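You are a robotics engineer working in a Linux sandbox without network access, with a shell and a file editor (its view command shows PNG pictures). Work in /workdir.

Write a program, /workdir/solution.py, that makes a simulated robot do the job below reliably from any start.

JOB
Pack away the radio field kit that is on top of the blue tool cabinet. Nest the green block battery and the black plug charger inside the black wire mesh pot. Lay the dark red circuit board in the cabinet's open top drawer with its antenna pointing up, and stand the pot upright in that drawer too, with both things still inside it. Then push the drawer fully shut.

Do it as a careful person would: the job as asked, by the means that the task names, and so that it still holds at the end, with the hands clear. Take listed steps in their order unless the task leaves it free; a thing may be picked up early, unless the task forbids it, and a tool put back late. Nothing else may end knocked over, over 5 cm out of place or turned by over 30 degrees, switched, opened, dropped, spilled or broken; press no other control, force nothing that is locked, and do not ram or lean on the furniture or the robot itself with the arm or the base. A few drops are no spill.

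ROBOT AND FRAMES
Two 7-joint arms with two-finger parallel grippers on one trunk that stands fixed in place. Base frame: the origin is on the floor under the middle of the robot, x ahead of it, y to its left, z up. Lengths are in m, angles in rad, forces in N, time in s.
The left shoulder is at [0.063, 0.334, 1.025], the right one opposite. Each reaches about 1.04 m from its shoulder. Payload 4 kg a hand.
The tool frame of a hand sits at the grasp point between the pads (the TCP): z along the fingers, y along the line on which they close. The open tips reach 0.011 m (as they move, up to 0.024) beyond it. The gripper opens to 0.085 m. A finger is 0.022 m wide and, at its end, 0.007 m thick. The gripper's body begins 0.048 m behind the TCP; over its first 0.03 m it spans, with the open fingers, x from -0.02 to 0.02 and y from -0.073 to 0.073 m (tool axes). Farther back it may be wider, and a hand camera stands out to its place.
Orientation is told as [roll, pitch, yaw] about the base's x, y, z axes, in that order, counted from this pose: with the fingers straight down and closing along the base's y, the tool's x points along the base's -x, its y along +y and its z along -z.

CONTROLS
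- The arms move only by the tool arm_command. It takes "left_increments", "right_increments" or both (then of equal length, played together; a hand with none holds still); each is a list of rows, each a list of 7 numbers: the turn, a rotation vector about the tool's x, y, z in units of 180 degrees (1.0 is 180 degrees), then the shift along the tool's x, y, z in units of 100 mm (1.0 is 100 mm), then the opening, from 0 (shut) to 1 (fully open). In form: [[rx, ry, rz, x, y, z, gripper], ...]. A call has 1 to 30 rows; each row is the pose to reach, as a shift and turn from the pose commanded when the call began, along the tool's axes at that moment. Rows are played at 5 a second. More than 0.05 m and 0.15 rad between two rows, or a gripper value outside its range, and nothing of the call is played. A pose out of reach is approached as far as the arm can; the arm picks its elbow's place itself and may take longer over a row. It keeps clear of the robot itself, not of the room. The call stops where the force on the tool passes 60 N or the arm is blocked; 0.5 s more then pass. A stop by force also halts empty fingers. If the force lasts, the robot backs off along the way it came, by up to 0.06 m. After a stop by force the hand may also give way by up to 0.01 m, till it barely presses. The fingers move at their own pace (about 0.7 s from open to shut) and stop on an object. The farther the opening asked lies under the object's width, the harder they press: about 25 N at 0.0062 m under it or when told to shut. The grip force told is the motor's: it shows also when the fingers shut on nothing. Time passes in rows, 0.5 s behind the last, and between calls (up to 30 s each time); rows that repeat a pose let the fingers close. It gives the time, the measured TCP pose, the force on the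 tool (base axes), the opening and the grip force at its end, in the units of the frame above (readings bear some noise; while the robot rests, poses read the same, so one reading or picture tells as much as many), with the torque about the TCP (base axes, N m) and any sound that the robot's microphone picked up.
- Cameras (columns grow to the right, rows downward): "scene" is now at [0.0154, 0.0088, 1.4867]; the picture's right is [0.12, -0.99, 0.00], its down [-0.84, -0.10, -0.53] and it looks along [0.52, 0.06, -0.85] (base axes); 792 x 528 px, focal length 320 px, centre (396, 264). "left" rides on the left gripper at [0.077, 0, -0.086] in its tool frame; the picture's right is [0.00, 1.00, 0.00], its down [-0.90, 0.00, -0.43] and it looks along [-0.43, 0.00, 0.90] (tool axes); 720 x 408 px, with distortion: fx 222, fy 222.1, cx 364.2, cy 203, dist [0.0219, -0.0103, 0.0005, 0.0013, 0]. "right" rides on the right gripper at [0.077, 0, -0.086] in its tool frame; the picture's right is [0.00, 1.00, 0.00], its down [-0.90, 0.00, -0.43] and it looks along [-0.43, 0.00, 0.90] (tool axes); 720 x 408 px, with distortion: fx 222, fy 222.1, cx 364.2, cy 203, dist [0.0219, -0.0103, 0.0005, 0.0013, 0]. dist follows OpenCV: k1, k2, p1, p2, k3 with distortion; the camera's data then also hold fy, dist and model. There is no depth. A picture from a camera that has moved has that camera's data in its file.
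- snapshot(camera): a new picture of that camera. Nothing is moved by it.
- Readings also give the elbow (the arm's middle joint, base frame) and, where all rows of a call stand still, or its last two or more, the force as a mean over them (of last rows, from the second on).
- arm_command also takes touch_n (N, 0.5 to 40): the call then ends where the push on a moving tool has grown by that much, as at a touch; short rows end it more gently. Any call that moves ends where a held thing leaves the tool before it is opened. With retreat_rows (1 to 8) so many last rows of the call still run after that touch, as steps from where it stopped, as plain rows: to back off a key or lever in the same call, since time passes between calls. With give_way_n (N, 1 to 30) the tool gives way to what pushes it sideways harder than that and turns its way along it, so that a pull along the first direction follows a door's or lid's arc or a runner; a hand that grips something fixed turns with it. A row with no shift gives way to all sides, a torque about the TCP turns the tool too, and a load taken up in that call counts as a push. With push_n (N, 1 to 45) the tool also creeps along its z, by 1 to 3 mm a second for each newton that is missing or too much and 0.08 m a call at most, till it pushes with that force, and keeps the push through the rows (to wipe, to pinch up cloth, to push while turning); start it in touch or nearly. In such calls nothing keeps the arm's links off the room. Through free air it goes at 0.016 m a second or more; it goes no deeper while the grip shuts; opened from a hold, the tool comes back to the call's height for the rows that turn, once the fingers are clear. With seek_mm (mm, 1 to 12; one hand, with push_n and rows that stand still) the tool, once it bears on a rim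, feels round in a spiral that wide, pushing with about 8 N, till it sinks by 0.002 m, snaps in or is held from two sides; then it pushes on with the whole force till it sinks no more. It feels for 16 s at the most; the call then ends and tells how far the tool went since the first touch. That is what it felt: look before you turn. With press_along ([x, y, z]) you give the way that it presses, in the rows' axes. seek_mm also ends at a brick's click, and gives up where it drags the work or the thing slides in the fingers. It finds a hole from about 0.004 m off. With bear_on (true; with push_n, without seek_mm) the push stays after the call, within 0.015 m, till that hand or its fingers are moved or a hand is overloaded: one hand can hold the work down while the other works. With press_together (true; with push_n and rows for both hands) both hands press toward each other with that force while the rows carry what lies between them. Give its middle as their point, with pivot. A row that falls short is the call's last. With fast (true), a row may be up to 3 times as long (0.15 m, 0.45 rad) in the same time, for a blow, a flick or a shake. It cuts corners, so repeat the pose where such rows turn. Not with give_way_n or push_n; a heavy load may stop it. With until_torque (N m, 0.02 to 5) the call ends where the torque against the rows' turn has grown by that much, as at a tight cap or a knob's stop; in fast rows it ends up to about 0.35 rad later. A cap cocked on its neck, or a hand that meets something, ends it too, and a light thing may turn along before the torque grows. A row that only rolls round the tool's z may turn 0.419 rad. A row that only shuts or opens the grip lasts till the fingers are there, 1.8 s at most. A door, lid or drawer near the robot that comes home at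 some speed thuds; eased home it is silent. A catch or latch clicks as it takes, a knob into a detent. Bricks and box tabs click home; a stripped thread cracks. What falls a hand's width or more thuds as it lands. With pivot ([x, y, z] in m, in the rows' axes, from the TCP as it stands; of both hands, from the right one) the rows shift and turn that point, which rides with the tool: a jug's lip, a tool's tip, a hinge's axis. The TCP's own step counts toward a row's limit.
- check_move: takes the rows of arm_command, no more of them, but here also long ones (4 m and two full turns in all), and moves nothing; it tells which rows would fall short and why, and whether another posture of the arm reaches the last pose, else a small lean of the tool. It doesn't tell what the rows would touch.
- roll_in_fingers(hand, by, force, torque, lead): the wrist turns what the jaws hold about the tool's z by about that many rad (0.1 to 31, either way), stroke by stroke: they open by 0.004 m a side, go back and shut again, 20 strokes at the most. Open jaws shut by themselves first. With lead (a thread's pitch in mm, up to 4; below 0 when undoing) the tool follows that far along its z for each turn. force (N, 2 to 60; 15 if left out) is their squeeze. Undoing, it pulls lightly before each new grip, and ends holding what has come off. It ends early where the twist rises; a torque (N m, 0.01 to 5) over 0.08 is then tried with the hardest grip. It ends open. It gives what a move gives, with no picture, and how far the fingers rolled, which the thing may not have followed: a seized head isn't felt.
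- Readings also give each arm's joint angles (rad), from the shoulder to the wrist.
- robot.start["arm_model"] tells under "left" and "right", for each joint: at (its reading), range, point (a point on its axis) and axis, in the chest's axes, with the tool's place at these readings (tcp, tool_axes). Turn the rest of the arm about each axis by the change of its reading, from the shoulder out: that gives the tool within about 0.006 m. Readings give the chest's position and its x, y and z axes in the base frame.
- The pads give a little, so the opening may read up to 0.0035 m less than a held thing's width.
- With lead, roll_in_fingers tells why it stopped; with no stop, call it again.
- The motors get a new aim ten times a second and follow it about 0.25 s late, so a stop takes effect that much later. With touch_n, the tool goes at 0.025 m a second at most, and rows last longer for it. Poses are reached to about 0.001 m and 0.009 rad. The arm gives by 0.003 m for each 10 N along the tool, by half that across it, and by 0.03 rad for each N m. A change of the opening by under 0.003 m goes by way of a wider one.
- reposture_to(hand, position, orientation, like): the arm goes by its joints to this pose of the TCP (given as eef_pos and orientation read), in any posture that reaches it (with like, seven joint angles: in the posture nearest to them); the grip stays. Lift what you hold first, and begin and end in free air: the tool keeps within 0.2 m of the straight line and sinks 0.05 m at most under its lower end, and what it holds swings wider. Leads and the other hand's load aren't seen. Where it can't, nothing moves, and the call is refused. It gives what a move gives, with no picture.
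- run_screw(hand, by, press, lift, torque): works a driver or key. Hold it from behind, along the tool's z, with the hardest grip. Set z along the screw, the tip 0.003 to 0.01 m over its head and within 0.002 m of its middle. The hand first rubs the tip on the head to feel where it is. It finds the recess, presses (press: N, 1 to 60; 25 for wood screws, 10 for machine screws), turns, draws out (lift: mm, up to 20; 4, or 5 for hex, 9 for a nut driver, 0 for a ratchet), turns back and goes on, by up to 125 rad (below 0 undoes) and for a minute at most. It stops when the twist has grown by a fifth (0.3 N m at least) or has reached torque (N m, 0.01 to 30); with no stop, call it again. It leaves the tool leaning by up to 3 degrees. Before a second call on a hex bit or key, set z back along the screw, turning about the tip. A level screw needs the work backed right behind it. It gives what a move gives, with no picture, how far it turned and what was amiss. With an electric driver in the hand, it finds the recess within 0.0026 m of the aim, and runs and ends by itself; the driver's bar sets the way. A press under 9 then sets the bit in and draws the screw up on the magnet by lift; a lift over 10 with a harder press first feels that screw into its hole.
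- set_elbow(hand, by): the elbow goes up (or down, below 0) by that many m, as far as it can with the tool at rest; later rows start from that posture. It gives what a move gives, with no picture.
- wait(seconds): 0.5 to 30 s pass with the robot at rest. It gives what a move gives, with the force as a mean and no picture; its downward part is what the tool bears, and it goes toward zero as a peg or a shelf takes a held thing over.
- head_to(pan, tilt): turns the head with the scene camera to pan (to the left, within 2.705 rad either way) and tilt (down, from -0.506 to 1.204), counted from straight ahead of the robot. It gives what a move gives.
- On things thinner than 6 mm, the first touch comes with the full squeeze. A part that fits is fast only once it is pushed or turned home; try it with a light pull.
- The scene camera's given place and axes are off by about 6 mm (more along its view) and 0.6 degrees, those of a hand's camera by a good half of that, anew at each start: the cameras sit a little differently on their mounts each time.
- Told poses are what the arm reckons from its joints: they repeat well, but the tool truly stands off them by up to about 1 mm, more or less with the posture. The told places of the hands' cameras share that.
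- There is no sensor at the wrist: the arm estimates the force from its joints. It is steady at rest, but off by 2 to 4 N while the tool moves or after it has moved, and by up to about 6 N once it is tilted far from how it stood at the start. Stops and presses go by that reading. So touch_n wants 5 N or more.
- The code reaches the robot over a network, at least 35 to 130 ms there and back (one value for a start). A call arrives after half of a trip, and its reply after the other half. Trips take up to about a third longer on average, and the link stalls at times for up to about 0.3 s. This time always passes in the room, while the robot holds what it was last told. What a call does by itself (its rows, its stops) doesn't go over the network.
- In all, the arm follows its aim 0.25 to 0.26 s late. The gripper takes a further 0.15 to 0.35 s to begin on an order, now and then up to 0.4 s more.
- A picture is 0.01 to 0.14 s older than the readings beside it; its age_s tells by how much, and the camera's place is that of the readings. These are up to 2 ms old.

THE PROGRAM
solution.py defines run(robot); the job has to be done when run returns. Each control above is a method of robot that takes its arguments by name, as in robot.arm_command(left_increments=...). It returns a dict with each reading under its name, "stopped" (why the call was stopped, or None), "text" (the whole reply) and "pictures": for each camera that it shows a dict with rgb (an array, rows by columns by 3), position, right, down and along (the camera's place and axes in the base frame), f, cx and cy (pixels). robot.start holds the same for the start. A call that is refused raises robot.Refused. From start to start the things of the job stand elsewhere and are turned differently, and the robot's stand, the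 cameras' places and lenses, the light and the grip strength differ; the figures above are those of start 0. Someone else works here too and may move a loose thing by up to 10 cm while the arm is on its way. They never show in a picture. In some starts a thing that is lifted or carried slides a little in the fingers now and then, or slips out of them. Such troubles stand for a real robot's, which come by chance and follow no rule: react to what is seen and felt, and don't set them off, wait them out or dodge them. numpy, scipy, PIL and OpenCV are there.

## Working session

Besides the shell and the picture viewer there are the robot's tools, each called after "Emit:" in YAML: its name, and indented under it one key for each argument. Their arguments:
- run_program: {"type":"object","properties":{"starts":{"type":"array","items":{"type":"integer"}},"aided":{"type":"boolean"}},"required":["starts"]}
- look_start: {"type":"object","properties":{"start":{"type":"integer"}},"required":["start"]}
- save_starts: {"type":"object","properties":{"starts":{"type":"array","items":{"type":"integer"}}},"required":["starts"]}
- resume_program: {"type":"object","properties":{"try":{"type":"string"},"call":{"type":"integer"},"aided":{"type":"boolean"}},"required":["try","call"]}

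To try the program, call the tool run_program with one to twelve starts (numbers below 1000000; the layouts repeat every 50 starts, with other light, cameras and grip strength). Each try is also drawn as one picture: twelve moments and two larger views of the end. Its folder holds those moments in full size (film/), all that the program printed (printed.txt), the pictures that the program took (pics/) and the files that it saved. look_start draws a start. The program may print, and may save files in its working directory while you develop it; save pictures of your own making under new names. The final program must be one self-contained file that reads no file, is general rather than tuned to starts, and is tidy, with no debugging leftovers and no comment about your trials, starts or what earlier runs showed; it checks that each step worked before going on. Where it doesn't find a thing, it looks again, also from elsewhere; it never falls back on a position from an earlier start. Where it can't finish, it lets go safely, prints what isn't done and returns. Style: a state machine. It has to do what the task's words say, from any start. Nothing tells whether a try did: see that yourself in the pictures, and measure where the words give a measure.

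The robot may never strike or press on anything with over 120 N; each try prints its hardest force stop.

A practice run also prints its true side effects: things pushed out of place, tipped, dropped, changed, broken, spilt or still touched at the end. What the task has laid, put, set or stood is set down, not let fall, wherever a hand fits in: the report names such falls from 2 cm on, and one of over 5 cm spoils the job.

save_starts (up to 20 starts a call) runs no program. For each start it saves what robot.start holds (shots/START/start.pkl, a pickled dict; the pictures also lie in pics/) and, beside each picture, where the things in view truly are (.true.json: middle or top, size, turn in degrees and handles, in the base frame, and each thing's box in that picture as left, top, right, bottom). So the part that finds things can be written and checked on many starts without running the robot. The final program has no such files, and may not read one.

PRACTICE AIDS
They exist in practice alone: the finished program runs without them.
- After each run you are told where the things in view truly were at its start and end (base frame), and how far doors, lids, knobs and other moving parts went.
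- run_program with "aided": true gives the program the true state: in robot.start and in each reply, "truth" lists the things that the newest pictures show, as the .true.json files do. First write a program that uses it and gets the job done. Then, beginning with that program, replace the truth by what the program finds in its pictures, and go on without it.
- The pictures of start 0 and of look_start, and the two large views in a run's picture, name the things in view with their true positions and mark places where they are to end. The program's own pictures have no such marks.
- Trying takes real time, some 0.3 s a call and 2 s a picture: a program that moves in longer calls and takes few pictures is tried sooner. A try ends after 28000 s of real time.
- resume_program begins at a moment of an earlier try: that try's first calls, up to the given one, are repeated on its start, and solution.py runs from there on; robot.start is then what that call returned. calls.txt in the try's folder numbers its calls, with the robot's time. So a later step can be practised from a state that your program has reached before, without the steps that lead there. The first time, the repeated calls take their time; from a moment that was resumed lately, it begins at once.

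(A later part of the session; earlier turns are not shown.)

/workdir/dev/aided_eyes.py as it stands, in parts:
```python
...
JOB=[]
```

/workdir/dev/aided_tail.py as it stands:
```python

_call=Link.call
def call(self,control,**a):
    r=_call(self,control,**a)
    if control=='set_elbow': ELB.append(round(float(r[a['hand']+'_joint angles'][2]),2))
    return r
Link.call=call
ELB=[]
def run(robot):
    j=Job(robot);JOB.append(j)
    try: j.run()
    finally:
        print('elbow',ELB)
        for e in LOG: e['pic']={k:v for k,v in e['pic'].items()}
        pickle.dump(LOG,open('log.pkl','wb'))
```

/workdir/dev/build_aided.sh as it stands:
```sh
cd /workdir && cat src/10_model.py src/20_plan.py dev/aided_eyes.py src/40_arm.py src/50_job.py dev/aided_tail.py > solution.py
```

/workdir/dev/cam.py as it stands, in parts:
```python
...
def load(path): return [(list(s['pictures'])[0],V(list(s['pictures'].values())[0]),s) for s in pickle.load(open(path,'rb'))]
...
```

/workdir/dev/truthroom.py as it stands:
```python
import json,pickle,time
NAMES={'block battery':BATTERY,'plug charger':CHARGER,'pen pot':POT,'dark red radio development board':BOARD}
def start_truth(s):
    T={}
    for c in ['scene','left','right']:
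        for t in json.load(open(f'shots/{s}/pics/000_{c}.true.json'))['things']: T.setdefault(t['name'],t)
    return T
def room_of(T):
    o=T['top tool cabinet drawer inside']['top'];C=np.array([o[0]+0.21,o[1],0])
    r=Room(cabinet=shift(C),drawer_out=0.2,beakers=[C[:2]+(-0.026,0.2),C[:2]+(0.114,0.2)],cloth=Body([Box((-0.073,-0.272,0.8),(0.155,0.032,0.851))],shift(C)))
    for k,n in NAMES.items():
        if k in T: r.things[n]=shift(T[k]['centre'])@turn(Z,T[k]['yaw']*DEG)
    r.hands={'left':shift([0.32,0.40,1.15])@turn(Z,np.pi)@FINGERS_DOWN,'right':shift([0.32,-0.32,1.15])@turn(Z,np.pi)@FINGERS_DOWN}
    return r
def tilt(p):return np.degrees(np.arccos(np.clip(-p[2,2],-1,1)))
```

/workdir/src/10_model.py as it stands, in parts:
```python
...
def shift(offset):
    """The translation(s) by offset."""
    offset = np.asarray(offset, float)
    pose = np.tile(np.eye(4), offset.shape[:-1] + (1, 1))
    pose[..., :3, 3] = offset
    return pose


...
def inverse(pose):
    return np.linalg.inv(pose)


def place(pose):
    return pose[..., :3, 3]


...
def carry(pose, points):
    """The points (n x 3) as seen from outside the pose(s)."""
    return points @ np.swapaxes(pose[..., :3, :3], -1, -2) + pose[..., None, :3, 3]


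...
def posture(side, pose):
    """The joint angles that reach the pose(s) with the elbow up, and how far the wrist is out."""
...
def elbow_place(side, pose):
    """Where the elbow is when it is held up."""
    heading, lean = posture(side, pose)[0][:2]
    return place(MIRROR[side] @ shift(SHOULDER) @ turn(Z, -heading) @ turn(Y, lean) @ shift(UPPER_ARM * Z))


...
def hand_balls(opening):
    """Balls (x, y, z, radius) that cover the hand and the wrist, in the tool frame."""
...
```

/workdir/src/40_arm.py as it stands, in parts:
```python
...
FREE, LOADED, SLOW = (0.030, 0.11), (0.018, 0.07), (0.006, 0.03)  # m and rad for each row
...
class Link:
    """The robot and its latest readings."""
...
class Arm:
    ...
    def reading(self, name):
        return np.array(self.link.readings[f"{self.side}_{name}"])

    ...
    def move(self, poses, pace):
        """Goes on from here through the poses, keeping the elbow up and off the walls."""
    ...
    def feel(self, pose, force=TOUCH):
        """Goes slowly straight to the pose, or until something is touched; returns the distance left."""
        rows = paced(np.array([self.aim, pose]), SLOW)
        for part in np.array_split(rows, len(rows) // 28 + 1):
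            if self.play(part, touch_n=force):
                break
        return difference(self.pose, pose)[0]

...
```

Emit:
run_program:
  starts: [0]
  aided: true

```text
start 0: the program ran to its end; ended at 224 s after 122 calls; force stops 0; side effects: none; picture: runs/009_start0/film.png
truly, at the start (base frame, m): block battery middle [0.601, 0.283, 0.874], turned 36.0 degrees; pen pot middle [0.606, -0.065, 0.899], turned -93.0 degrees; plug charger middle [0.617, 0.105, 0.862], turned -104.0 degrees; dark red radio development board middle [0.59, -0.206, 0.858], turned 28.0 degrees; top tool cabinet drawer inside top [0.516, 0.01, 0.706], turned -90.0 degrees; top tool cabinet drawer middle [0.419, 0.01, 0.741], slid to 0.2 (shut 0.0, open 0.375); stub antenna middle [0.642, -0.224, 0.896], turned 28.0 degrees; radio module middle [0.627, -0.222, 0.867], turned 28.0 degrees; blue dust cloth middle [0.771, -0.112, 0.853], its own corners [[0.655, 0.042, 0.855], [0.653, -0.255, 0.854], [0.877, -0.262, 0.855], [0.879, 0.035, 0.853]], 100% lying open
truly, at the end (base frame, m): block battery middle [0.652, 0.073, 0.724], turned 105.0 degrees; pen pot middle [0.642, 0.079, 0.755], turned -66.0 degrees; plug charger middle [0.624, 0.085, 0.741], turned -72.0 degrees; dark red radio development board middle [0.609, -0.131, 0.714], turned -2.0 degrees; top tool cabinet drawer middle [0.619, 0.01, 0.741], slid to -0.0 (shut 0.0, open 0.375); TARE key middle [0.461, 0.447, 0.822], slid to -0.0 (shut 0.0, open 0.002); parts scale middle [0.515, 0.485, 0.811], turned -90.0 degrees
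truly, parts that move: top tool cabinet drawer slides from 0 (shut) to 375 (open) mm: 200 at the start, 0 to 200 on the way, -0 at the end; TARE key slides from 0 (shut) to 2 (open) mm: -0 at the start, -0 to -0 on the way, -0 at the end; hot plate switch turns from -12 (shut) to 12 (open) degrees: -12 at the start, -12 to -12 on the way, -12 at the end; hot plate heat knob turns from -120 (shut) to 120 (open) degrees: -0 at the start, -0 to -0 on the way, -0 at the end; hot plate cooling rotor turns from 0 (shut) to 360 (open) degrees: 0 at the start, 0 to 0 on the way, 0 at the end; BTN0 button slides from 0 (shut) to 1 (open) mm: -0 at the start, -0 to -0 on the way, -0 at the end; BTN1 button slides from 0 (shut) to 1 (open) mm: -0 at the start, -0 to -0 on the way, -0 at the end
  nested [ 3. -7. 17.] 90
The battery is in the pot.
  nested [-13.  14.  35.] 90
The charger is in the pot.
The circuit board is in the drawer.
The pot is in the drawer.
The drawer is shut; the job is done.
elbow [-0.14, 0.54, 0.0, -0.11, 0.36, 0.43, 0.47, 0.19]
```

View /workdir/runs/009_start0/film.png

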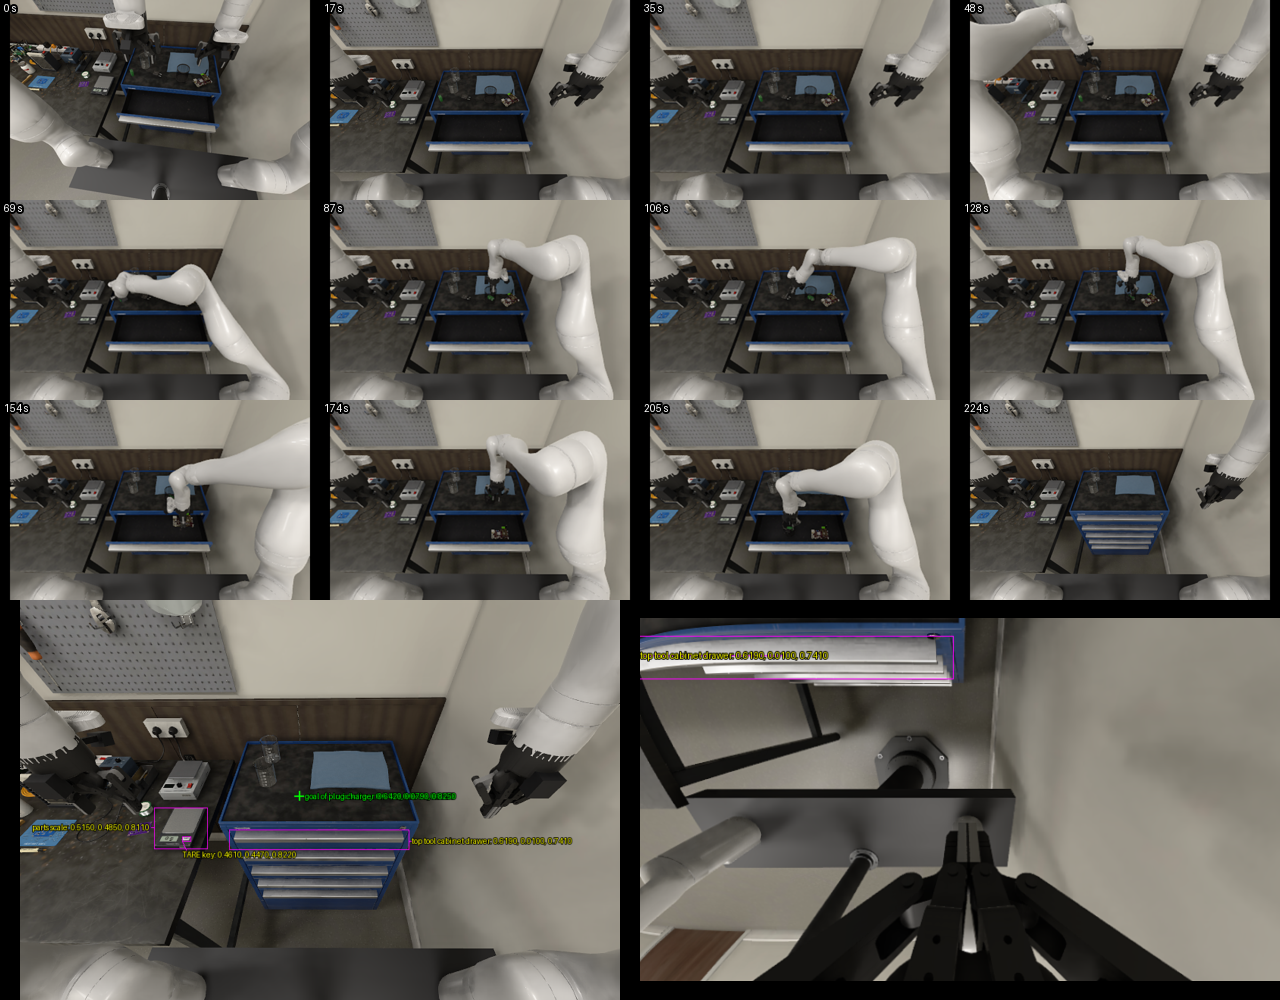

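```bash
cd /workdir && ls -la runs/009_start0 runs/009_start0/pics | head -30; df -h /workdir | tail -1; grep -n -i elbow runs/009_start0/calls.txt | cut -c1-200 | head
```

```text
runs/009_start0:
total 22852
drwxr-xr-x 4 agent agent     4096 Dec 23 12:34 .
drwxr-xr-x 9 agent agent     4096 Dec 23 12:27 ..
-rw-r--r-- 1 agent agent     2680 Jan  1  1970 calls.txt
drwxr-xr-x 2 agent agent     4096 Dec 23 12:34 film
-rw-r--r-- 1 agent agent  1342923 Jan  1  1970 film.png
-rw-r--r-- 1 agent agent 21975045 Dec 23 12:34 log.pkl
drwxr-xr-x 2 agent agent     4096 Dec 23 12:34 pics
-rw-r--r-- 1 agent agent      264 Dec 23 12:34 printed.txt
-rw-r--r-- 1 agent agent    51387 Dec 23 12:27 solution.py

runs/009_start0/pics:
total 10808
drwxr-xr-x 2 agent agent   4096 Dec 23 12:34 .
drwxr-xr-x 4 agent agent   4096 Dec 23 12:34 ..
-rw-r--r-- 1 agent agent    275 Jan  1  1970 000_left.json
-rw-r--r-- 1 agent agent 391123 Jan  1  1970 000_left.png
-rw-r--r-- 1 agent agent    276 Jan  1  1970 000_right.json
-rw-r--r-- 1 agent agent 365595 Jan  1  1970 000_right.png
-rw-r--r-- 1 agent agent    198 Jan  1  1970 000_scene.json
-rw-r--r-- 1 agent agent 587122 Jan  1  1970 000_scene.png
-rw-r--r-- 1 agent agent    194 Jan  1  1970 006_scene.json
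-rw-r--r-- 1 agent agent 570430 Jan  1  1970 006_scene.png
-rw-r--r-- 1 agent agent    275 Jan  1  1970 011_right.json
-rw-r--r-- 1 agent agent 387823 Jan  1  1970 011_right.png
-rw-r--r-- 1 agent agent    276 Jan  1  1970 016_right.json
-rw-r--r-- 1 agent agent 385775 Jan  1  1970 016_right.png
-rw-r--r-- 1 agent agent    276 Jan  1  1970 025_left.json
-rw-r--r-- 1 agent agent 402740 Jan  1  1970 025_left.png
/dev/vda        252G  1.7G   80G   3% /
18:18 41.9 s set_elbow
26:26 56.4 s set_elbow
51:51 103.6 s set_elbow
53:53 107.2 s set_elbow
92:92 171.8 s set_elbow
94:94 175.5 s set_elbow
96:96 178.9 s set_elbow
99:99 181.5 s set_elbow
```

```bash
cd /workdir && python3 - <<'EOF'
s=open('dev/aided_tail.py').read()
s=s.replace("""    r=_call(self,control,**a)
    if control=='set_elbow': ELB.append(round(float(r[a['hand']+'_joint angles'][2]),2))
""","""    off=lambda:round(float((JOB[0].arms[a['hand']].reading('elbow')-elbow_place(a['hand'],JOB[0].arms[a['hand']].pose))[1])*100)
    if control=='set_elbow': o=off()
    r=_call(self,control,**a)
    if control=='set_elbow': ELB.append(f"{a['hand'][0]}{o}>{off()}")
    if r['stopped'] and 'touch_n' not in a: print('  STOP',r['clock'],r['stopped'][:90])
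""").replace("print('elbow',ELB)","print('elbow',*ELB)")
open('dev/aided_tail.py','w').write(s)
EOF
sh dev/build_aided.sh
```

```text
(no output)
```

Emit:
run_program:
  starts: [9,32,3,26,28,23]
  aided: true

```text
start 9: the program ran to its end; ended at 284 s after 148 calls; force stops 0; side effects: none; picture: runs/010_start9/film.png
truly, at the start (base frame, m): block battery middle [0.886, -0.035, 0.874], turned 178.0 degrees; pen pot middle [0.799, -0.014, 0.899], turned -69.0 degrees; plug charger middle [0.901, 0.095, 0.862], turned 174.0 degrees; dark red radio development board middle [0.842, -0.19, 0.858], turned -179.0 degrees; top tool cabinet drawer inside top [0.766, 0.01, 0.706], turned -90.0 degrees; top tool cabinet drawer middle [0.669, 0.01, 0.741], slid to 0.2 (shut 0.0, open 0.375)
truly, at the end (base frame, m): block battery middle [0.881, 0.216, 0.719], turned -170.0 degrees; pen pot middle [0.893, 0.217, 0.755], turned -57.0 degrees; plug charger middle [0.907, 0.212, 0.741], turned -42.0 degrees; dark red radio development board middle [0.857, -0.13, 0.714], turned -149.0 degrees; top tool cabinet drawer middle [0.869, 0.01, 0.741], slid to -0.0 (shut 0.0, open 0.375)
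truly, parts that move: top tool cabinet drawer slides from 0 (shut) to 375 (open) mm: 200 at the start, 0 to 200 on the way, -0 at the end; TARE key slides from 0 (shut) to 2 (open) mm: -0 at the start, -0 to -0 on the way, -0 at the end; hot plate switch turns from -12 (shut) to 12 (open) degrees: -12 at the start, -12 to -12 on the way, -12 at the end; hot plate heat knob turns from -120 (shut) to 120 (open) degrees: -0 at the start, -0 to -0 on the way, -0 at the end; hot plate cooling rotor turns from 0 (shut) to 360 (open) degrees: 0 at the start, 0 to 0 on the way, 0 at the end; BTN1 button slides from 0 (shut) to 1 (open) mm: -0 at the start, -0 to -0 on the way, -0 at the end; BTN0 button slides from 0 (shut) to 1 (open) mm: -0 at the start, -0 to -0 on the way, -0 at the end; development board RESET button slides from 0 (shut) to 1 (open) mm: -0 at the start, -0 to -0 on the way, -0 at the end
  nested [-14.  -1.  13.] 90
The battery is in the pot.
  nested [15. -5. 35.] 90
The charger is in the pot.
The circuit board is in the drawer.
  held off pot [ 3.  1. -0.] 1
The pot is in the drawer.
The drawer is shut; the job is done.
elbow l-4>-3 l4>4 l6>4 l4>0 l-5>-3 r-3>-1 r-4>-4 r-5>-3

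start 32: the program ran to its end; ended at 421 s after 226 calls; force stops 0; side effects: none; picture: runs/010_start32/film.png
truly, at the start (base frame, m): block battery middle [0.864, 0.123, 0.874], turned 2.0 degrees; pen pot middle [0.689, -0.053, 0.899], turned 178.0 degrees; plug charger middle [0.778, 0.061, 0.862], turned 55.0 degrees; dark red radio development board middle [0.68, -0.296, 0.858], turned 134.0 degrees; top tool cabinet drawer inside top [0.616, -0.04, 0.706], turned -90.0 degrees; top tool cabinet drawer middle [0.519, -0.04, 0.741], slid to 0.2 (shut 0.0, open 0.375); stub antenna middle [0.683, -0.242, 0.896], turned 134.0 degrees; radio module middle [0.685, -0.257, 0.867], turned 134.0 degrees
truly, at the end (base frame, m): block battery middle [0.744, 0.001, 0.719], turned -75.0 degrees; pen pot middle [0.742, -0.005, 0.755], turned -170.0 degrees; plug charger middle [0.74, -0.009, 0.74], turned -123.0 degrees; dark red radio development board middle [0.709, -0.215, 0.714], turned 164.0 degrees; top tool cabinet drawer middle [0.719, -0.04, 0.741], slid to -0.0 (shut 0.0, open 0.375); TARE key middle [0.561, 0.397, 0.822], slid to -0.0 (shut 0.0, open 0.002)
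truly, parts that move: top tool cabinet drawer slides from 0 (shut) to 375 (open) mm: 200 at the start, 0 to 200 on the way, -0 at the end; TARE key slides from 0 (shut) to 2 (open) mm: -0 at the start, -0 to -0 on the way, -0 at the end; hot plate switch turns from -12 (shut) to 12 (open) degrees: -12 at the start, -12 to -12 on the way, -12 at the end; hot plate heat knob turns from -120 (shut) to 120 (open) degrees: -0 at the start, -0 to -0 on the way, -0 at the end; hot plate cooling rotor turns from 0 (shut) to 360 (open) degrees: 0 at the start, 0 to 0 on the way, 0 at the end; BTN0 button slides from 0 (shut) to 1 (open) mm: -0 at the start, -0 to -0 on the way, -0 at the end; BTN1 button slides from 0 (shut) to 1 (open) mm: -0 at the start, -0 to -0 on the way, -0 at the end; development board RESET button slides from 0 (shut) to 1 (open) mm: -0 at the start, -0 to -0 on the way, -0 at the end
  held off bat [ 2. -0.  3.] 6
  nested [ 5.  8. 13.] 90
The battery is in the pot.
GRASP: the fingers met something on their way to the charger
GRASP: the fingers met something on their way to the charger
  nested [-2. -2. 33.] 0
The charger is in the pot.
The circuit board is in the drawer.
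The pot is in the drawer.
The drawer is shut; the job is done.
elbow l4>2 l4>4 r-6>-4 r-4>-4 r-4>-4 r5>4 r5>2 l4>4 l-3>-2 r7>5 r5>2 l-4>-2 l-5>-3 r5>2 l-6>-4 l5>5 r4>1 r-4>-4 r-4>-4 r-5>-3 r-5>-5 r-5>-5 r-5>-5 r-5>-1 l5>5 l1>1 l2>2 l4>1 l5>5

start 3: the program ran to its end; ended at 249 s after 135 calls; force stops 0; side effects: none; picture: runs/010_start3/film.png
truly, at the start (base frame, m): block battery middle [0.751, -0.043, 0.874], turned 8.0 degrees; pen pot middle [0.913, 0.105, 0.899], turned -177.0 degrees; plug charger middle [0.682, 0.209, 0.862], turned 140.0 degrees; dark red radio development board middle [0.744, -0.197, 0.858], turned 159.0 degrees; top tool cabinet drawer inside top [0.666, 0.01, 0.706], turned -90.0 degrees; top tool cabinet drawer middle [0.569, 0.01, 0.741], slid to 0.2 (shut 0.0, open 0.375); stub antenna middle [0.722, -0.146, 0.896], turned 159.0 degrees
truly, at the end (base frame, m): block battery middle [0.764, 0.072, 0.735], turned -154.0 degrees; pen pot middle [0.782, 0.081, 0.755], turned -113.0 degrees; plug charger middle [0.791, 0.091, 0.741], turned -119.0 degrees; dark red radio development board middle [0.759, -0.165, 0.714], turned 173.0 degrees; top tool cabinet drawer middle [0.769, 0.01, 0.741], slid to -0.0 (shut 0.0, open 0.375); TARE key middle [0.611, 0.447, 0.822], slid to -0.0 (shut 0.0, open 0.002)
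truly, parts that move: top tool cabinet drawer slides from 0 (shut) to 375 (open) mm: 200 at the start, 0 to 200 on the way, -0 at the end; TARE key slides from 0 (shut) to 2 (open) mm: -0 at the start, -0 to -0 on the way, -0 at the end; hot plate switch turns from -12 (shut) to 12 (open) degrees: -12 at the start, -12 to -12 on the way, -12 at the end; hot plate heat knob turns from -120 (shut) to 120 (open) degrees: -0 at the start, -0 to -0 on the way, -0 at the end; second tool cabinet drawer slides from 0 (shut) to 375 (open) mm: 0 at the start, 0 to 0 on the way, 0 at the end; BTN0 button slides from 0 (shut) to 1 (open) mm: -0 at the start, -0 to -0 on the way, -0 at the end; BTN1 button slides from 0 (shut) to 1 (open) mm: -0 at the start, -0 to -0 on the way, -0 at the end; development board RESET button slides from 0 (shut) to 1 (open) mm: -0 at the start, -0 to -0 on the way, -0 at the end
  nested [-13.  15.  28.] 0
The battery is in the pot.
  nested [17. -4. 35.] 90
The charger is in the pot.
The circuit board is in the drawer.
  held off pot [3. 2. 5.] 4
The pot is in the drawer.
The drawer is shut; the job is done.
elbow l4>1 l-4>-2 l-6>-1 l-5>-1 l-3>-3 l-3>-3 l-4>-2 r-2>-2 r-3>-1 r-3>-3 r-3>-3 r-3>-3

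start 26: the program ran to its end; ended at 240 s after 125 calls; force stops 0; side effects: none; picture: runs/010_start26/film.png
truly, at the start (base frame, m): block battery middle [0.681, -0.108, 0.874], turned -66.0 degrees; pen pot middle [0.758, -0.115, 0.899], turned -87.0 degrees; plug charger middle [0.854, 0.025, 0.862], turned 29.0 degrees; dark red radio development board middle [0.689, -0.33, 0.858], turned -2.0 degrees; top tool cabinet drawer inside top [0.666, -0.09, 0.706], turned -90.0 degrees; top tool cabinet drawer middle [0.569, -0.09, 0.741], slid to 0.2 (shut 0.0, open 0.375)
truly, at the end (base frame, m): block battery middle [0.8, -0.063, 0.719], turned 14.0 degrees; pen pot middle [0.793, -0.057, 0.755], turned -74.0 degrees; plug charger middle [0.794, -0.056, 0.74], turned -118.0 degrees; dark red radio development board middle [0.743, -0.265, 0.714], turned 28.0 degrees; top tool cabinet drawer middle [0.769, -0.09, 0.741], slid to 0.0 (shut 0.0, open 0.375); TARE key middle [0.611, 0.347, 0.822], slid to -0.0 (shut 0.0, open 0.002)
truly, parts that move: top tool cabinet drawer slides from 0 (shut) to 375 (open) mm: 200 at the start, 0 to 200 on the way, 0 at the end; TARE key slides from 0 (shut) to 2 (open) mm: -0 at the start, -0 to -0 on the way, -0 at the end; hot plate switch turns from -12 (shut) to 12 (open) degrees: -12 at the start, -12 to -12 on the way, -12 at the end; hot plate heat knob turns from -120 (shut) to 120 (open) degrees: -0 at the start, -0 to -0 on the way, -0 at the end
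  nested [ 6. -6. 13.] 90
The battery is in the pot.
  nested [-6.  1. 33.] 0
The charger is in the pot.
The circuit board is in the drawer.
  held off pot [3. 0. 1.] 1
The pot is in the drawer.
The drawer is shut; the job is done.
elbow l4>2 r-4>-2 r4>3 l2>1

start 28: the program ran to its end; ended at 428 s after 226 calls; force stops 0; side effects: none; picture: runs/010_start28/film.png
truly, at the start (base frame, m): block battery middle [0.863, 0.086, 0.874], turned -136.0 degrees; pen pot middle [0.695, -0.048, 0.899], turned -14.0 degrees; plug charger middle [0.882, 0.262, 0.862], turned 9.0 degrees; dark red radio development board middle [0.673, -0.238, 0.858], turned 96.0 degrees; top tool cabinet drawer inside top [0.616, -0.04, 0.706], turned -90.0 degrees; top tool cabinet drawer middle [0.519, -0.04, 0.741], slid to 0.2 (shut 0.0, open 0.375)
truly, at the end (base frame, m): block battery middle [0.756, -0.002, 0.719], turned 9.0 degrees; pen pot middle [0.742, -0.006, 0.755], turned -1.0 degrees; plug charger middle [0.751, 0.003, 0.757], turned 46.0 degrees; dark red radio development board middle [0.71, -0.215, 0.714], turned 6.0 degrees; top tool cabinet drawer middle [0.719, -0.04, 0.741], slid to -0.0 (shut 0.0, open 0.375); TARE key middle [0.561, 0.397, 0.822], slid to -0.0 (shut 0.0, open 0.002)
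truly, parts that move: top tool cabinet drawer slides from 0 (shut) to 375 (open) mm: 200 at the start, 0 to 200 on the way, -0 at the end; TARE key slides from 0 (shut) to 2 (open) mm: -0 at the start, -0 to -0 on the way, -0 at the end; hot plate switch turns from -12 (shut) to 12 (open) degrees: -12 at the start, -12 to -12 on the way, -12 at the end; hot plate heat knob turns from -120 (shut) to 120 (open) degrees: -0 at the start, -0 to -0 on the way, -0 at the end; hot plate cooling rotor turns from 0 (shut) to 360 (open) degrees: 0 at the start, 0 to 0 on the way, 0 at the end; BTN0 button slides from 0 (shut) to 1 (open) mm: -0 at the start, -0 to -0 on the way, -0 at the end; BTN1 button slides from 0 (shut) to 1 (open) mm: -0 at the start, -0 to -0 on the way, -0 at the end; development board RESET button slides from 0 (shut) to 1 (open) mm: -0 at the start, -0 to -0 on the way, -0 at the end
  nested [15.  0. 13.] 90
The battery is in the pot.
  STOP 123.2 stopped in row 11 (left hand): the held thing left the tool; the commanded pose is now the
CARRY: the left arm did not get through: stopped in row 11 (left hand): the held thing left the tool; the commanded pose is now the measured one
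  STOP 193.6 stopped in row 7 (right hand): the held thing left the tool; the commanded pose is now the
CARRY: the right arm did not get through: stopped in row 7 (right hand): the held thing left the tool; the commanded pose is now the measured one
  nested [ 9.  8. 51.] 48
The charger is in the pot.
The circuit board is in the drawer.
The pot is in the drawer.
The drawer is shut; the job is done.
elbow l4>2 l4>4 l4>4 l-4>-2 r5>4 l5>5 r-5>-3 r-6>-4 r-4>-2 l5>5 l-4>-4 l-4>-2 l-4>-2 r-6>-5 r-5>-5 r4>4 r4>4 r4>4 l2>2 l3>3 l4>1 l5>5

start 23: the program ran to its end; ended at 91 s after 52 calls; force stops 0; side effects: block battery is still touched; picture: runs/010_start23/film.png
truly, at the start (base frame, m): block battery middle [0.963, 0.076, 0.874], turned 74.0 degrees; pen pot middle [0.764, -0.034, 0.899], turned -79.0 degrees; plug charger middle [0.806, 0.204, 0.862], turned 110.0 degrees; dark red radio development board middle [0.813, -0.225, 0.858], turned -3.0 degrees; top tool cabinet drawer inside top [0.716, -0.04, 0.706], turned -90.0 degrees; top tool cabinet drawer middle [0.619, -0.04, 0.741], slid to 0.2 (shut 0.0, open 0.375)
truly, at the end (base frame, m): block battery middle [0.967, 0.079, 0.893], turned 43.0 degrees; pen pot middle [0.764, -0.034, 0.899], turned -79.0 degrees; plug charger middle [0.806, 0.204, 0.862], turned 110.0 degrees; dark red radio development board middle [0.813, -0.225, 0.858], turned -3.0 degrees; top tool cabinet drawer inside top [0.716, -0.04, 0.706], turned -90.0 degrees; top tool cabinet drawer middle [0.619, -0.04, 0.741], slid to 0.2 (shut 0.0, open 0.375); empty beaker middle [0.9, 0.16, 0.897], turned -90.0 degrees; beaker of nuts middle [1.04, 0.16, 0.897], turned -90.0 degrees; blue dust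 cloth middle [0.971, -0.162, 0.853], its own corners [[0.855, -0.008, 0.855], [0.853, -0.305, 0.854], [1.077, -0.312, 0.855], [1.079, -0.015, 0.853]], 100% lying open; radio module middle [0.836, -0.257, 0.867], turned -3.0 degrees; stub antenna middle [0.849, -0.266, 0.896], turned -3.0 degrees; hot plate switch middle [0.886, 0.458, 0.844], turned to -12.0 degrees (shut -12.0, open 12.0); hot plate heat knob middle [0.884, 0.496, 0.849], turned to -0.0 degrees (shut -120.0, open 120.0); hot plate middle [0.94, 0.5, 0.841], turned -90.0 degrees; hot plate cooling rotor middle [1.026, 0.5, 0.862], turned to 0.0 degrees (shut 0.0, open 360.0); parts scale middle [0.715, 0.435, 0.811], turned -90.0 degrees
truly, parts that move: top tool cabinet drawer slides from 0 (shut) to 375 (open) mm: 200 at the start, 200 to 200 on the way, 200 at the end; TARE key slides from 0 (shut) to 2 (open) mm: -0 at the start, -0 to -0 on the way, -0 at the end; hot plate switch turns from -12 (shut) to 12 (open) degrees: -12 at the start, -12 to -12 on the way, -12 at the end; hot plate heat knob turns from -120 (shut) to 120 (open) degrees: -0 at the start, -0 to -0 on the way, -0 at the end; hot plate cooling rotor turns from 0 (shut) to 360 (open) degrees: 0 at the start, 0 to 0 on the way, 0 at the end
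  held off bat [ 2. -0.  5.] 0
GRASP: there is no way to put the battery down
  held off bat [ 2. -0.  5.] 0
RECOVER: there is no way to put the battery down
  held off bat [ 2. -0.  5.] 0
RECOVER: there is no way to put the battery down
  held off bat [ 2. -0.  5.] 0
RECOVER: there is no way to put the battery down
  held off bat [ 2. -0.  5.] 0
RECOVER: there is no way to put the battery down
  held off bat [ 2. -0.  5.] 0
RECOVER: there is no way to put the battery down
  held off bat [ 2. -0.  5.] 0
RECOVER: there is no way to put the battery down
  held off bat [ 2. -0.  5.] 0
RECOVER: there is no way to put the battery down
  held off bat [ 2. -0.  5.] 0
RECOVER: there is no way to put the battery down
  held off bat [ 2. -0.  5.] 0
RECOVER: there is no way to put the battery down
  held off bat [ 2. -0.  5.] 0
RECOVER: there is no way to put the battery down
  held off bat [ 2. -0.  5.] 0
RECOVER: there is no way to put the battery down
  held off bat [ 2. -0.  5.] 0
RECOVER: there is no way to put the battery down
  held off bat [ 2. -0.  5.] 0
RECOVER: there is no way to put the battery down
Not done: battery, charger, circuit board, pot
elbow l4>1 l-5>-2 r-9>-2
```

```bash
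cd /workdir && cat > dev/mont.py <<'EOF'
import sys,pickle,cv2,numpy as np,glob
# mont.py run idx...   (no idx: list)
L=pickle.load(open(glob.glob(f'runs/{sys.argv[1]}*/log.pkl')[0] if '/' not in sys.argv[1] else sys.argv[1],'rb'))
if len(sys.argv)==2:
    for i,e in enumerate(L):
        n=e.get('name');k={'battery':'block battery','charger':'plug charger','pot':'pen pot','circuit board':'dark red radio development board'}.get(n)
        t=e['known'].get(k,{})
        print(i,int(e['clock']),e['cam'][0],e['stack'][0],e['stack'][1],n and n[:3],'w%.4f'%e.get('width',0),t.get('centre'),t.get('yaw'),t.get('tilt'))
else:
    ims=[]
    for i in map(int,sys.argv[2:]):
        im=cv2.resize(L[i]['pic']['rgb'],(720,408)).copy();im=(255*(im/255.)**0.75).astype(np.uint8);cv2.putText(im,str(i),(5,20),0,0.7,(255,255,0),2);ims.append(im)
    while len(ims)%2: ims.append(0*ims[0])
    cv2.imwrite('v/a.png',np.vstack([np.hstack(ims[i:i+2]) for i in range(0,len(ims),2)])[...,::-1])
EOF
python3 dev/mont.py 010_start28 | sed -n 9,36p; python3 dev/mont.py 010_start32 | sed -n 12,30p; grep -n -A3 -B3 "19[0-9]\.\|12[0-9]\." runs/010_start28/calls.txt | head -0
```

```text
8 75 r check_hold replan bat w0.0176 [0.698, -0.046, 0.996] -98.0 42
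9 89 r look nest bat w0.0851 [0.713, -0.045, 0.863] -4.0 90
10 110 l reach run cha w0.0605 [0.882, 0.262, 0.862] 9.0 0
11 119 l check_hold replan cha w0.0358 [0.883, 0.261, 0.882] 8.0 0
12 136 r look survey cha w0.0851 [0.703, 0.261, 0.862] -175.0 0
13 143 r look survey cha w0.0851 [0.703, 0.261, 0.862] -175.0 0
14 154 l look survey cha w0.0851 [0.703, 0.261, 0.862] -175.0 0
15 160 l look survey cha w0.0851 [0.703, 0.261, 0.862] -175.0 0
16 182 r reach run cha w0.0605 [0.703, 0.261, 0.862] -175.0 0
17 190 r check_hold replan cha w0.0384 [0.702, 0.263, 0.883] -177.0 0
18 204 r look survey cha w0.0851 [0.663, 0.262, 0.862] 171.0 0
19 212 r look survey cha w0.0851 [0.663, 0.262, 0.862] 171.0 0
20 225 l look survey cha w0.0851 [0.663, 0.262, 0.862] 171.0 0
21 233 l look survey cha w0.0851 [0.663, 0.262, 0.862] 171.0 0
22 255 r reach run cha w0.0602 [0.663, 0.262, 0.862] 171.0 0
23 264 r check_hold replan cha w0.0381 [0.665, 0.264, 0.881] 169.0 0
24 267 r check_hold replan cha w0.0378 [0.661, 0.14, 0.886] 169.0 11
25 277 r set_down run cha w0.0480 [0.66, 0.14, 0.862] 168.0 0
26 288 r reach run cha w0.0602 [0.66, 0.14, 0.862] 168.0 0
27 296 r check_hold replan cha w0.0358 [0.66, 0.14, 0.88] 169.0 0
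28 306 r carry run cha w0.0358 [0.705, -0.041, 1.002] 33.0 55
29 306 r check_hold replan cha w0.0358 [0.705, -0.041, 1.002] 33.0 55
30 320 r look nest cha w0.0851 [0.707, -0.037, 0.901] 36.0 48
31 328 r reach run cir w0.0851 [0.673, -0.238, 0.858] 96.0 0
32 337 r check_hold replan cir w0.0605 [0.674, -0.238, 0.877] 96.0 0
33 344 r check_hold replan cir w0.0605 [0.503, -0.215, 0.883] 6.0 1
34 357 r set_down run cir w0.0704 [0.505, -0.216, 0.714] 6.0 0
35 365 r reach run pot w0.0282 [0.698, -0.045, 0.899] -14.0 0
11 118 r check_hold replan bat w0.0268 [0.68, 0.221, 0.894] -18.0 0
12 124 r carry run bat w0.0268 [0.689, -0.054, 0.992] -59.0 27
13 124 r check_hold replan bat w0.0268 [0.689, -0.054, 0.992] -59.0 27
14 139 r look nest bat w0.0851 [0.693, -0.043, 0.863] -87.0 90
15 154 l reach run cha w0.0604 [0.778, 0.061, 0.862] 55.0 0
16 175 r look survey cha w0.0851 [0.778, 0.061, 0.862] 55.0 0
17 182 r look survey cha w0.0851 [0.778, 0.061, 0.862] 55.0 0
18 196 l look survey cha w0.0851 [0.778, 0.061, 0.862] 55.0 0
19 204 l look survey cha w0.0851 [0.778, 0.061, 0.862] 55.0 0
20 211 l reach run cha w0.0604 [0.778, 0.061, 0.862] 55.0 0
21 231 r look survey cha w0.0851 [0.778, 0.061, 0.862] 55.0 0
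22 238 r look survey cha w0.0851 [0.778, 0.061, 0.862] 55.0 0
23 250 l look survey cha w0.0851 [0.778, 0.061, 0.862] 55.0 0
24 257 l look survey cha w0.0851 [0.778, 0.061, 0.862] 55.0 0
25 276 r reach run cha w0.0604 [0.778, 0.061, 0.862] 55.0 0
26 284 r check_hold replan cha w0.0372 [0.778, 0.061, 0.882] 56.0 0
27 294 r carry run cha w0.0372 [0.684, -0.049, 0.989] -166.0 37
28 294 r check_hold replan cha w0.0372 [0.684, -0.049, 0.989] -166.0 37
29 309 r look nest cha w0.0851 [0.687, -0.051, 0.883] -136.0 0
```

```bash
cd /workdir && python3 dev/mont.py 010_start28 10 11 16 17 23 24
```

```text
(no output)
```

View /workdir/v/a.png

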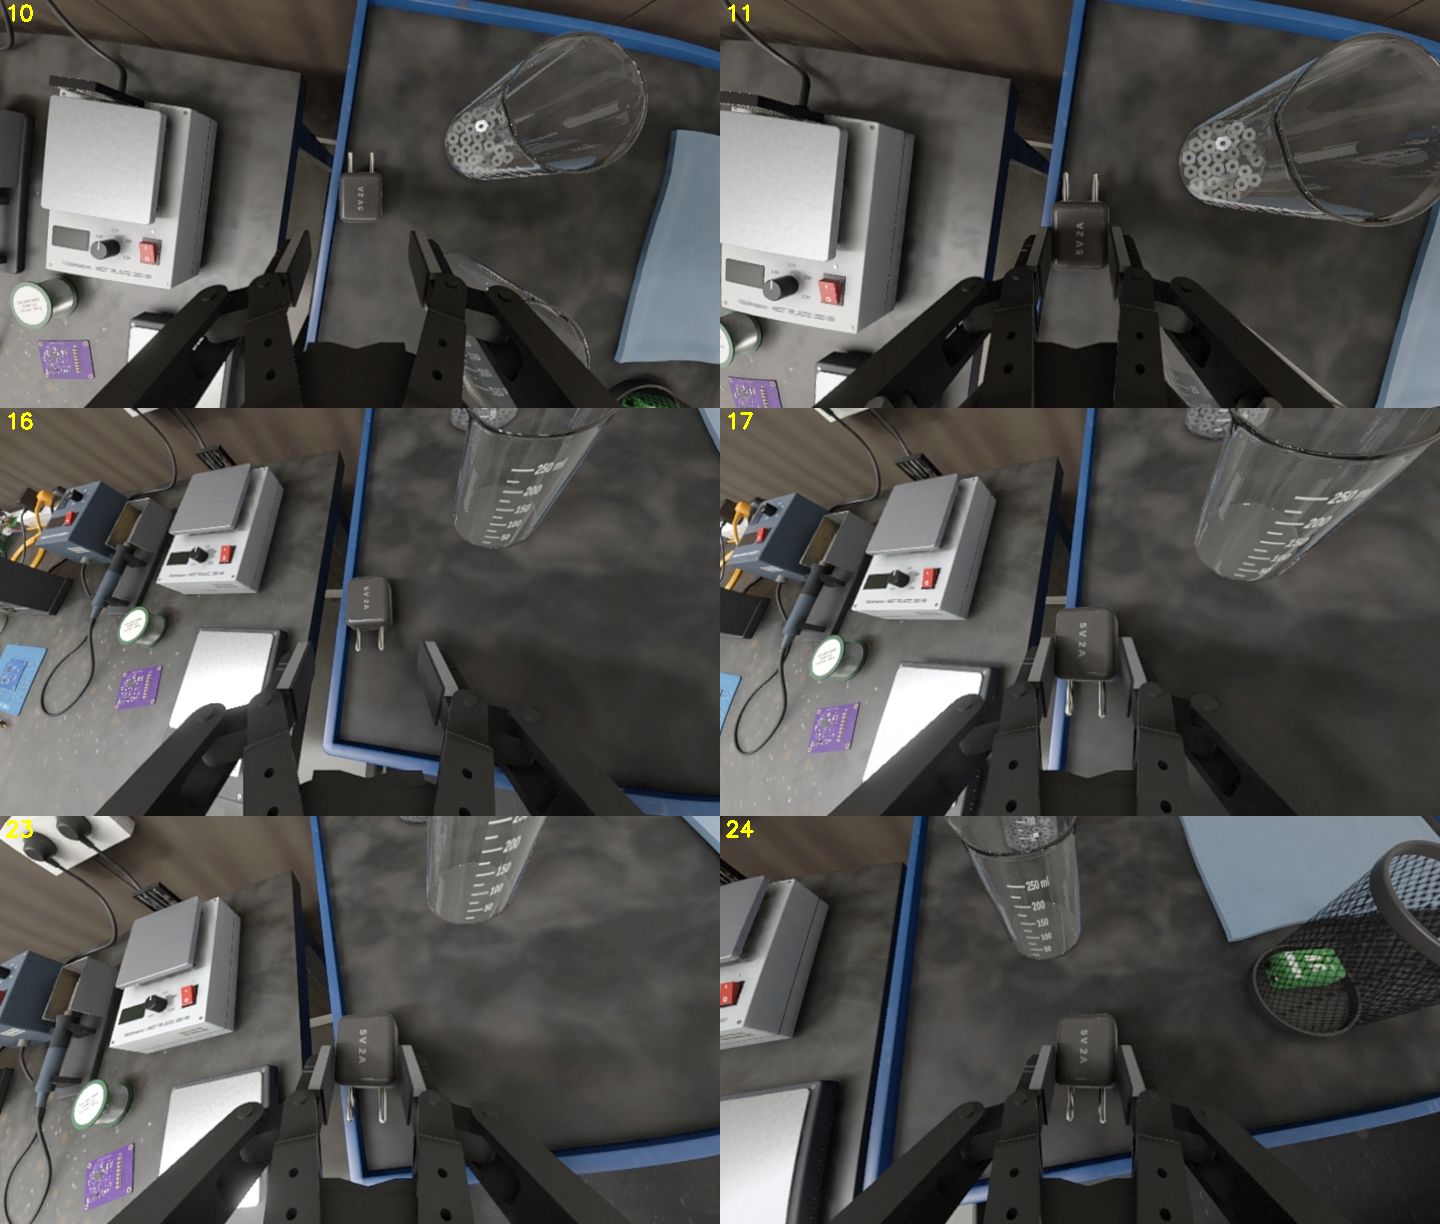

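```bash
cd /workdir && python3 - <<'EOF'
import pickle,numpy as np
for f in('src/10_model.py','src/20_plan.py','dev/truthroom.py'):exec(open(f).read())
L=pickle.load(open('runs/010_start32/log.pkl','rb'))
for i in (4,15,19,20,24):
    e=L[i];print(i,[(k[:5],t['centre'],t['size'],t['yaw']) for k,t in e['truth'].items() if 'beaker' in k])
e=L[15];T=e['tool'];print(np.round(T,3),tilt(T),np.round(posture('left',T)[0],2),posture('left',T@shift(0.06*Z))[1])
G=T@shift(0.06*Z);b=hand_balls(0.06);P=carry(G,b[:,:3]);print(np.round(P[:4],4),(P[:,2]-b[:,3]).min())
EOF
sed -n 68,82p runs/010_start32/calls.txt; python3 dev/mont.py 010_start32 15 25 3 4
```

```text
4 [('empty', [0.8, 0.16, 0.897], [0.075, 0.071, 0.095], -90.0), ('beake', [0.94, 0.16, 0.897], [0.075, 0.071, 0.095], -90.0)]
15 [('empty', [0.8, 0.16, 0.897], [0.075, 0.071, 0.095], -90.0), ('beake', [0.94, 0.16, 0.897], [0.075, 0.071, 0.095], -90.0)]
19 [('empty', [0.8, 0.16, 0.897], [0.075, 0.071, 0.095], -90.0), ('beake', [0.94, 0.16, 0.897], [0.075, 0.071, 0.095], -90.0)]
20 [('empty', [0.8, 0.16, 0.897], [0.075, 0.071, 0.095], -90.0), ('beake', [0.94, 0.16, 0.897], [0.075, 0.071, 0.095], -90.0)]
24 [('empty', [0.8, 0.16, 0.897], [0.075, 0.071, 0.095], -90.0), ('beake', [0.94, 0.16, 0.897], [0.075, 0.071, 0.095], -90.0)]
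[[ 0.621  0.704  0.346  0.744]
 [ 0.686 -0.701  0.195  0.035]
 [ 0.379  0.116 -0.918  0.936]
 [ 0.     0.     0.     1.   ]] 23.371284126121218 [ 0.55  1.04  0.    0.58  0.37  1.33 -1.42] 0.7034718415924476
[[0.7414 0.0684 0.8605]
 [0.7501 0.078  0.8658]
 [0.7893 0.0208 0.8684]
 [0.798  0.0304 0.8737]] 0.8565250871762161
68 132.3 s arm_command
69 135.9 s arm_command
70 136.9 s arm_command
71 138.2 s arm_command
72 139.6 s set_elbow
73 139.7 s snapshot
74 143.4 s arm_command
75 147.8 s arm_command
76 148.9 s arm_command
77 149.8 s set_elbow
78 154.4 s arm_command
79 154.6 s snapshot
80 155.9 s arm_command
81 157.2 s set_elbow
82 160.5 s arm_command
```

View /workdir/v/a.png

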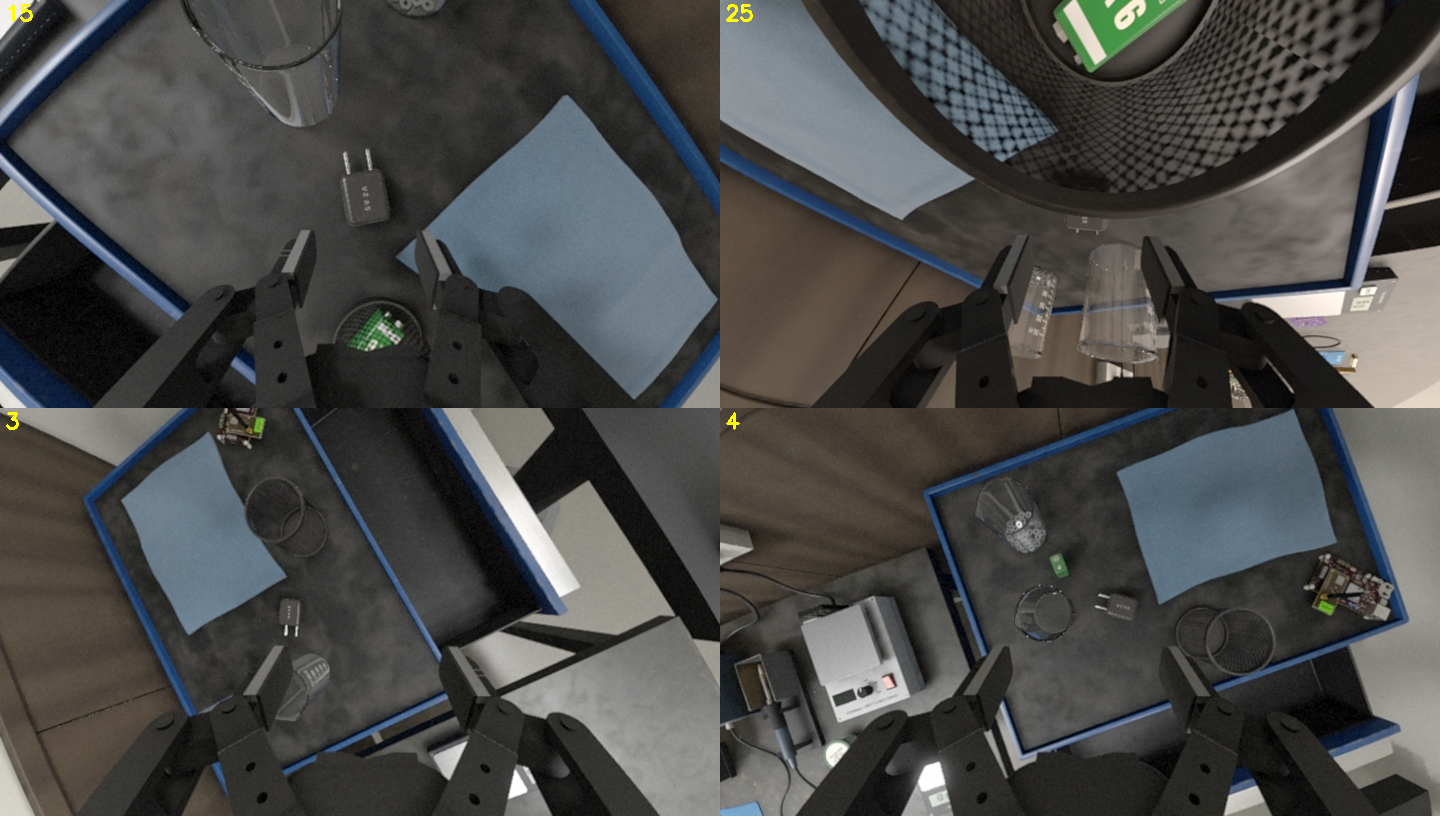

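```bash
cd /workdir && cat > dev/e5.py <<'EOF'

def run(robot):
    L=Link(robot);A=Arm(L,'left');A.opening=0.060
    P=A.pose;G=P@shift(0.06*Z)
    for k in range(2):
        print('before',A.reading('ft_force'),A.reading('joint angles'))
        d=A.feel(G);r=L.readings
        print(round(d,4),r['stopped'],A.reading('ft_force'),np.round(place(inverse(G)@A.pose),4),r['text'][:300])
        A.move([P],SLOW)
EOF
cat src/10_model.py src/40_arm.py dev/e5.py > solution.py
```

```text
(no output)
```

Emit:
resume_program:
  try: "010_start32"
  call: 81
  aided: true

```text
start 32: the program ran to its end; ended at 169 s after 4 calls; force stops 0; side effects: none; picture: runs/011_start32/film.png
truly, at the start (base frame, m): block battery middle [0.864, 0.123, 0.874], turned 2.0 degrees; pen pot middle [0.689, -0.053, 0.899], turned 178.0 degrees; plug charger middle [0.778, 0.061, 0.862], turned 55.0 degrees; dark red radio development board middle [0.68, -0.296, 0.858], turned 134.0 degrees; top tool cabinet drawer inside top [0.616, -0.04, 0.706], turned -90.0 degrees; top tool cabinet drawer middle [0.519, -0.04, 0.741], slid to 0.2 (shut 0.0, open 0.375); stub antenna middle [0.683, -0.242, 0.896], turned 134.0 degrees; radio module middle [0.685, -0.257, 0.867], turned 134.0 degrees
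truly, at the end (base frame, m): block battery middle [0.693, -0.043, 0.863], turned -89.0 degrees; pen pot middle [0.688, -0.05, 0.899], turned 176.0 degrees; plug charger middle [0.778, 0.061, 0.862], turned 55.0 degrees; dark red radio development board middle [0.68, -0.296, 0.858], turned 134.0 degrees; top tool cabinet drawer inside top [0.616, -0.04, 0.706], turned -90.0 degrees; top tool cabinet drawer middle [0.519, -0.04, 0.741], slid to 0.2 (shut 0.0, open 0.375); empty beaker middle [0.8, 0.16, 0.897], turned -90.0 degrees; beaker of nuts middle [0.94, 0.16, 0.897], turned -90.0 degrees; blue dust cloth middle [0.871, -0.162, 0.853], its own corners [[0.755, -0.008, 0.855], [0.753, -0.305, 0.854], [0.977, -0.312, 0.855], [0.979, -0.015, 0.853]], 100% lying open; stub antenna middle [0.683, -0.242, 0.896], turned 134.0 degrees; radio module middle [0.685, -0.257, 0.867], turned 134.0 degrees; second tool cabinet drawer middle [0.719, -0.04, 0.612], slid to 0.0 (shut 0.0, open 0.375); TARE key middle [0.561, 0.397, 0.822], slid to -0.0 (shut 0.0, open 0.002); parts scale middle [0.615, 0.435, 0.811], turned -90.0 degrees
truly, parts that move: top tool cabinet drawer slides from 0 (shut) to 375 (open) mm: 200 at the start, 200 to 200 on the way, 200 at the end; TARE key slides from 0 (shut) to 2 (open) mm: -0 at the start, -0 to -0 on the way, -0 at the end; hot plate switch turns from -12 (shut) to 12 (open) degrees: -12 at the start, -12 to -12 on the way, -12 at the end; hot plate heat knob turns from -120 (shut) to 120 (open) degrees: -0 at the start, -0 to -0 on the way, -0 at the end; hot plate cooling rotor turns from 0 (shut) to 360 (open) degrees: 0 at the start, 0 to 0 on the way, 0 at the end; second tool cabinet drawer slides from 0 (shut) to 375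 (open) mm: 0 at the start, 0 to 0 on the way, 0 at the end
before [-0.8 -0.4 -0.2] [ 0.639  1.03   0.318  0.627  0.079  1.276 -1.328]
0.0093 stopped in row 11 (left hand): the force on the tool changed by as much as was asked; the commanded pose now lies on the row's line, as far along as the tool got [0.2 0.6 1.2] [ 0.0005  0.0008 -0.0092] clock: 160.5
left_eef_pos: [0.7622, 0.0444, 0.89]
left_orientation: [0.144, 0.387, -2.304]
left_ft_force: [0.2, 0.6, 1.2]
left_moment: [-0.07, 0.29, -0.15]
left_grip_width: 0.0604
left_gripper_force: 0.0
left_joint angles: [0.606, 1.093, 0.309, 0.635, 0.066, 1.194, -1.321]
left_elbow: [0.371, 0.1207
before [-0.4  0.   0.1] [ 0.642  1.028  0.321  0.632  0.08   1.272 -1.328]
0.0092 stopped in row 10 (left hand): the force on the tool changed by as much as was asked; the commanded pose now lies on the row's line, as far along as the tool got [-0.8  0.2  1.2] [ 0.0011  0.0011 -0.0091] clock: 166.2
left_eef_pos: [0.7629, 0.0446, 0.8901]
left_orientation: [0.145, 0.387, -2.306]
left_ft_force: [-0.8, 0.2, 1.2]
left_moment: [-0.18, 0.01, 0.04]
left_grip_width: 0.0604
left_gripper_force: 0.1
left_joint angles: [0.606, 1.091, 0.309, 0.641, 0.066, 1.189, -1.318]
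left_elbow: [0.371, 0.12
```

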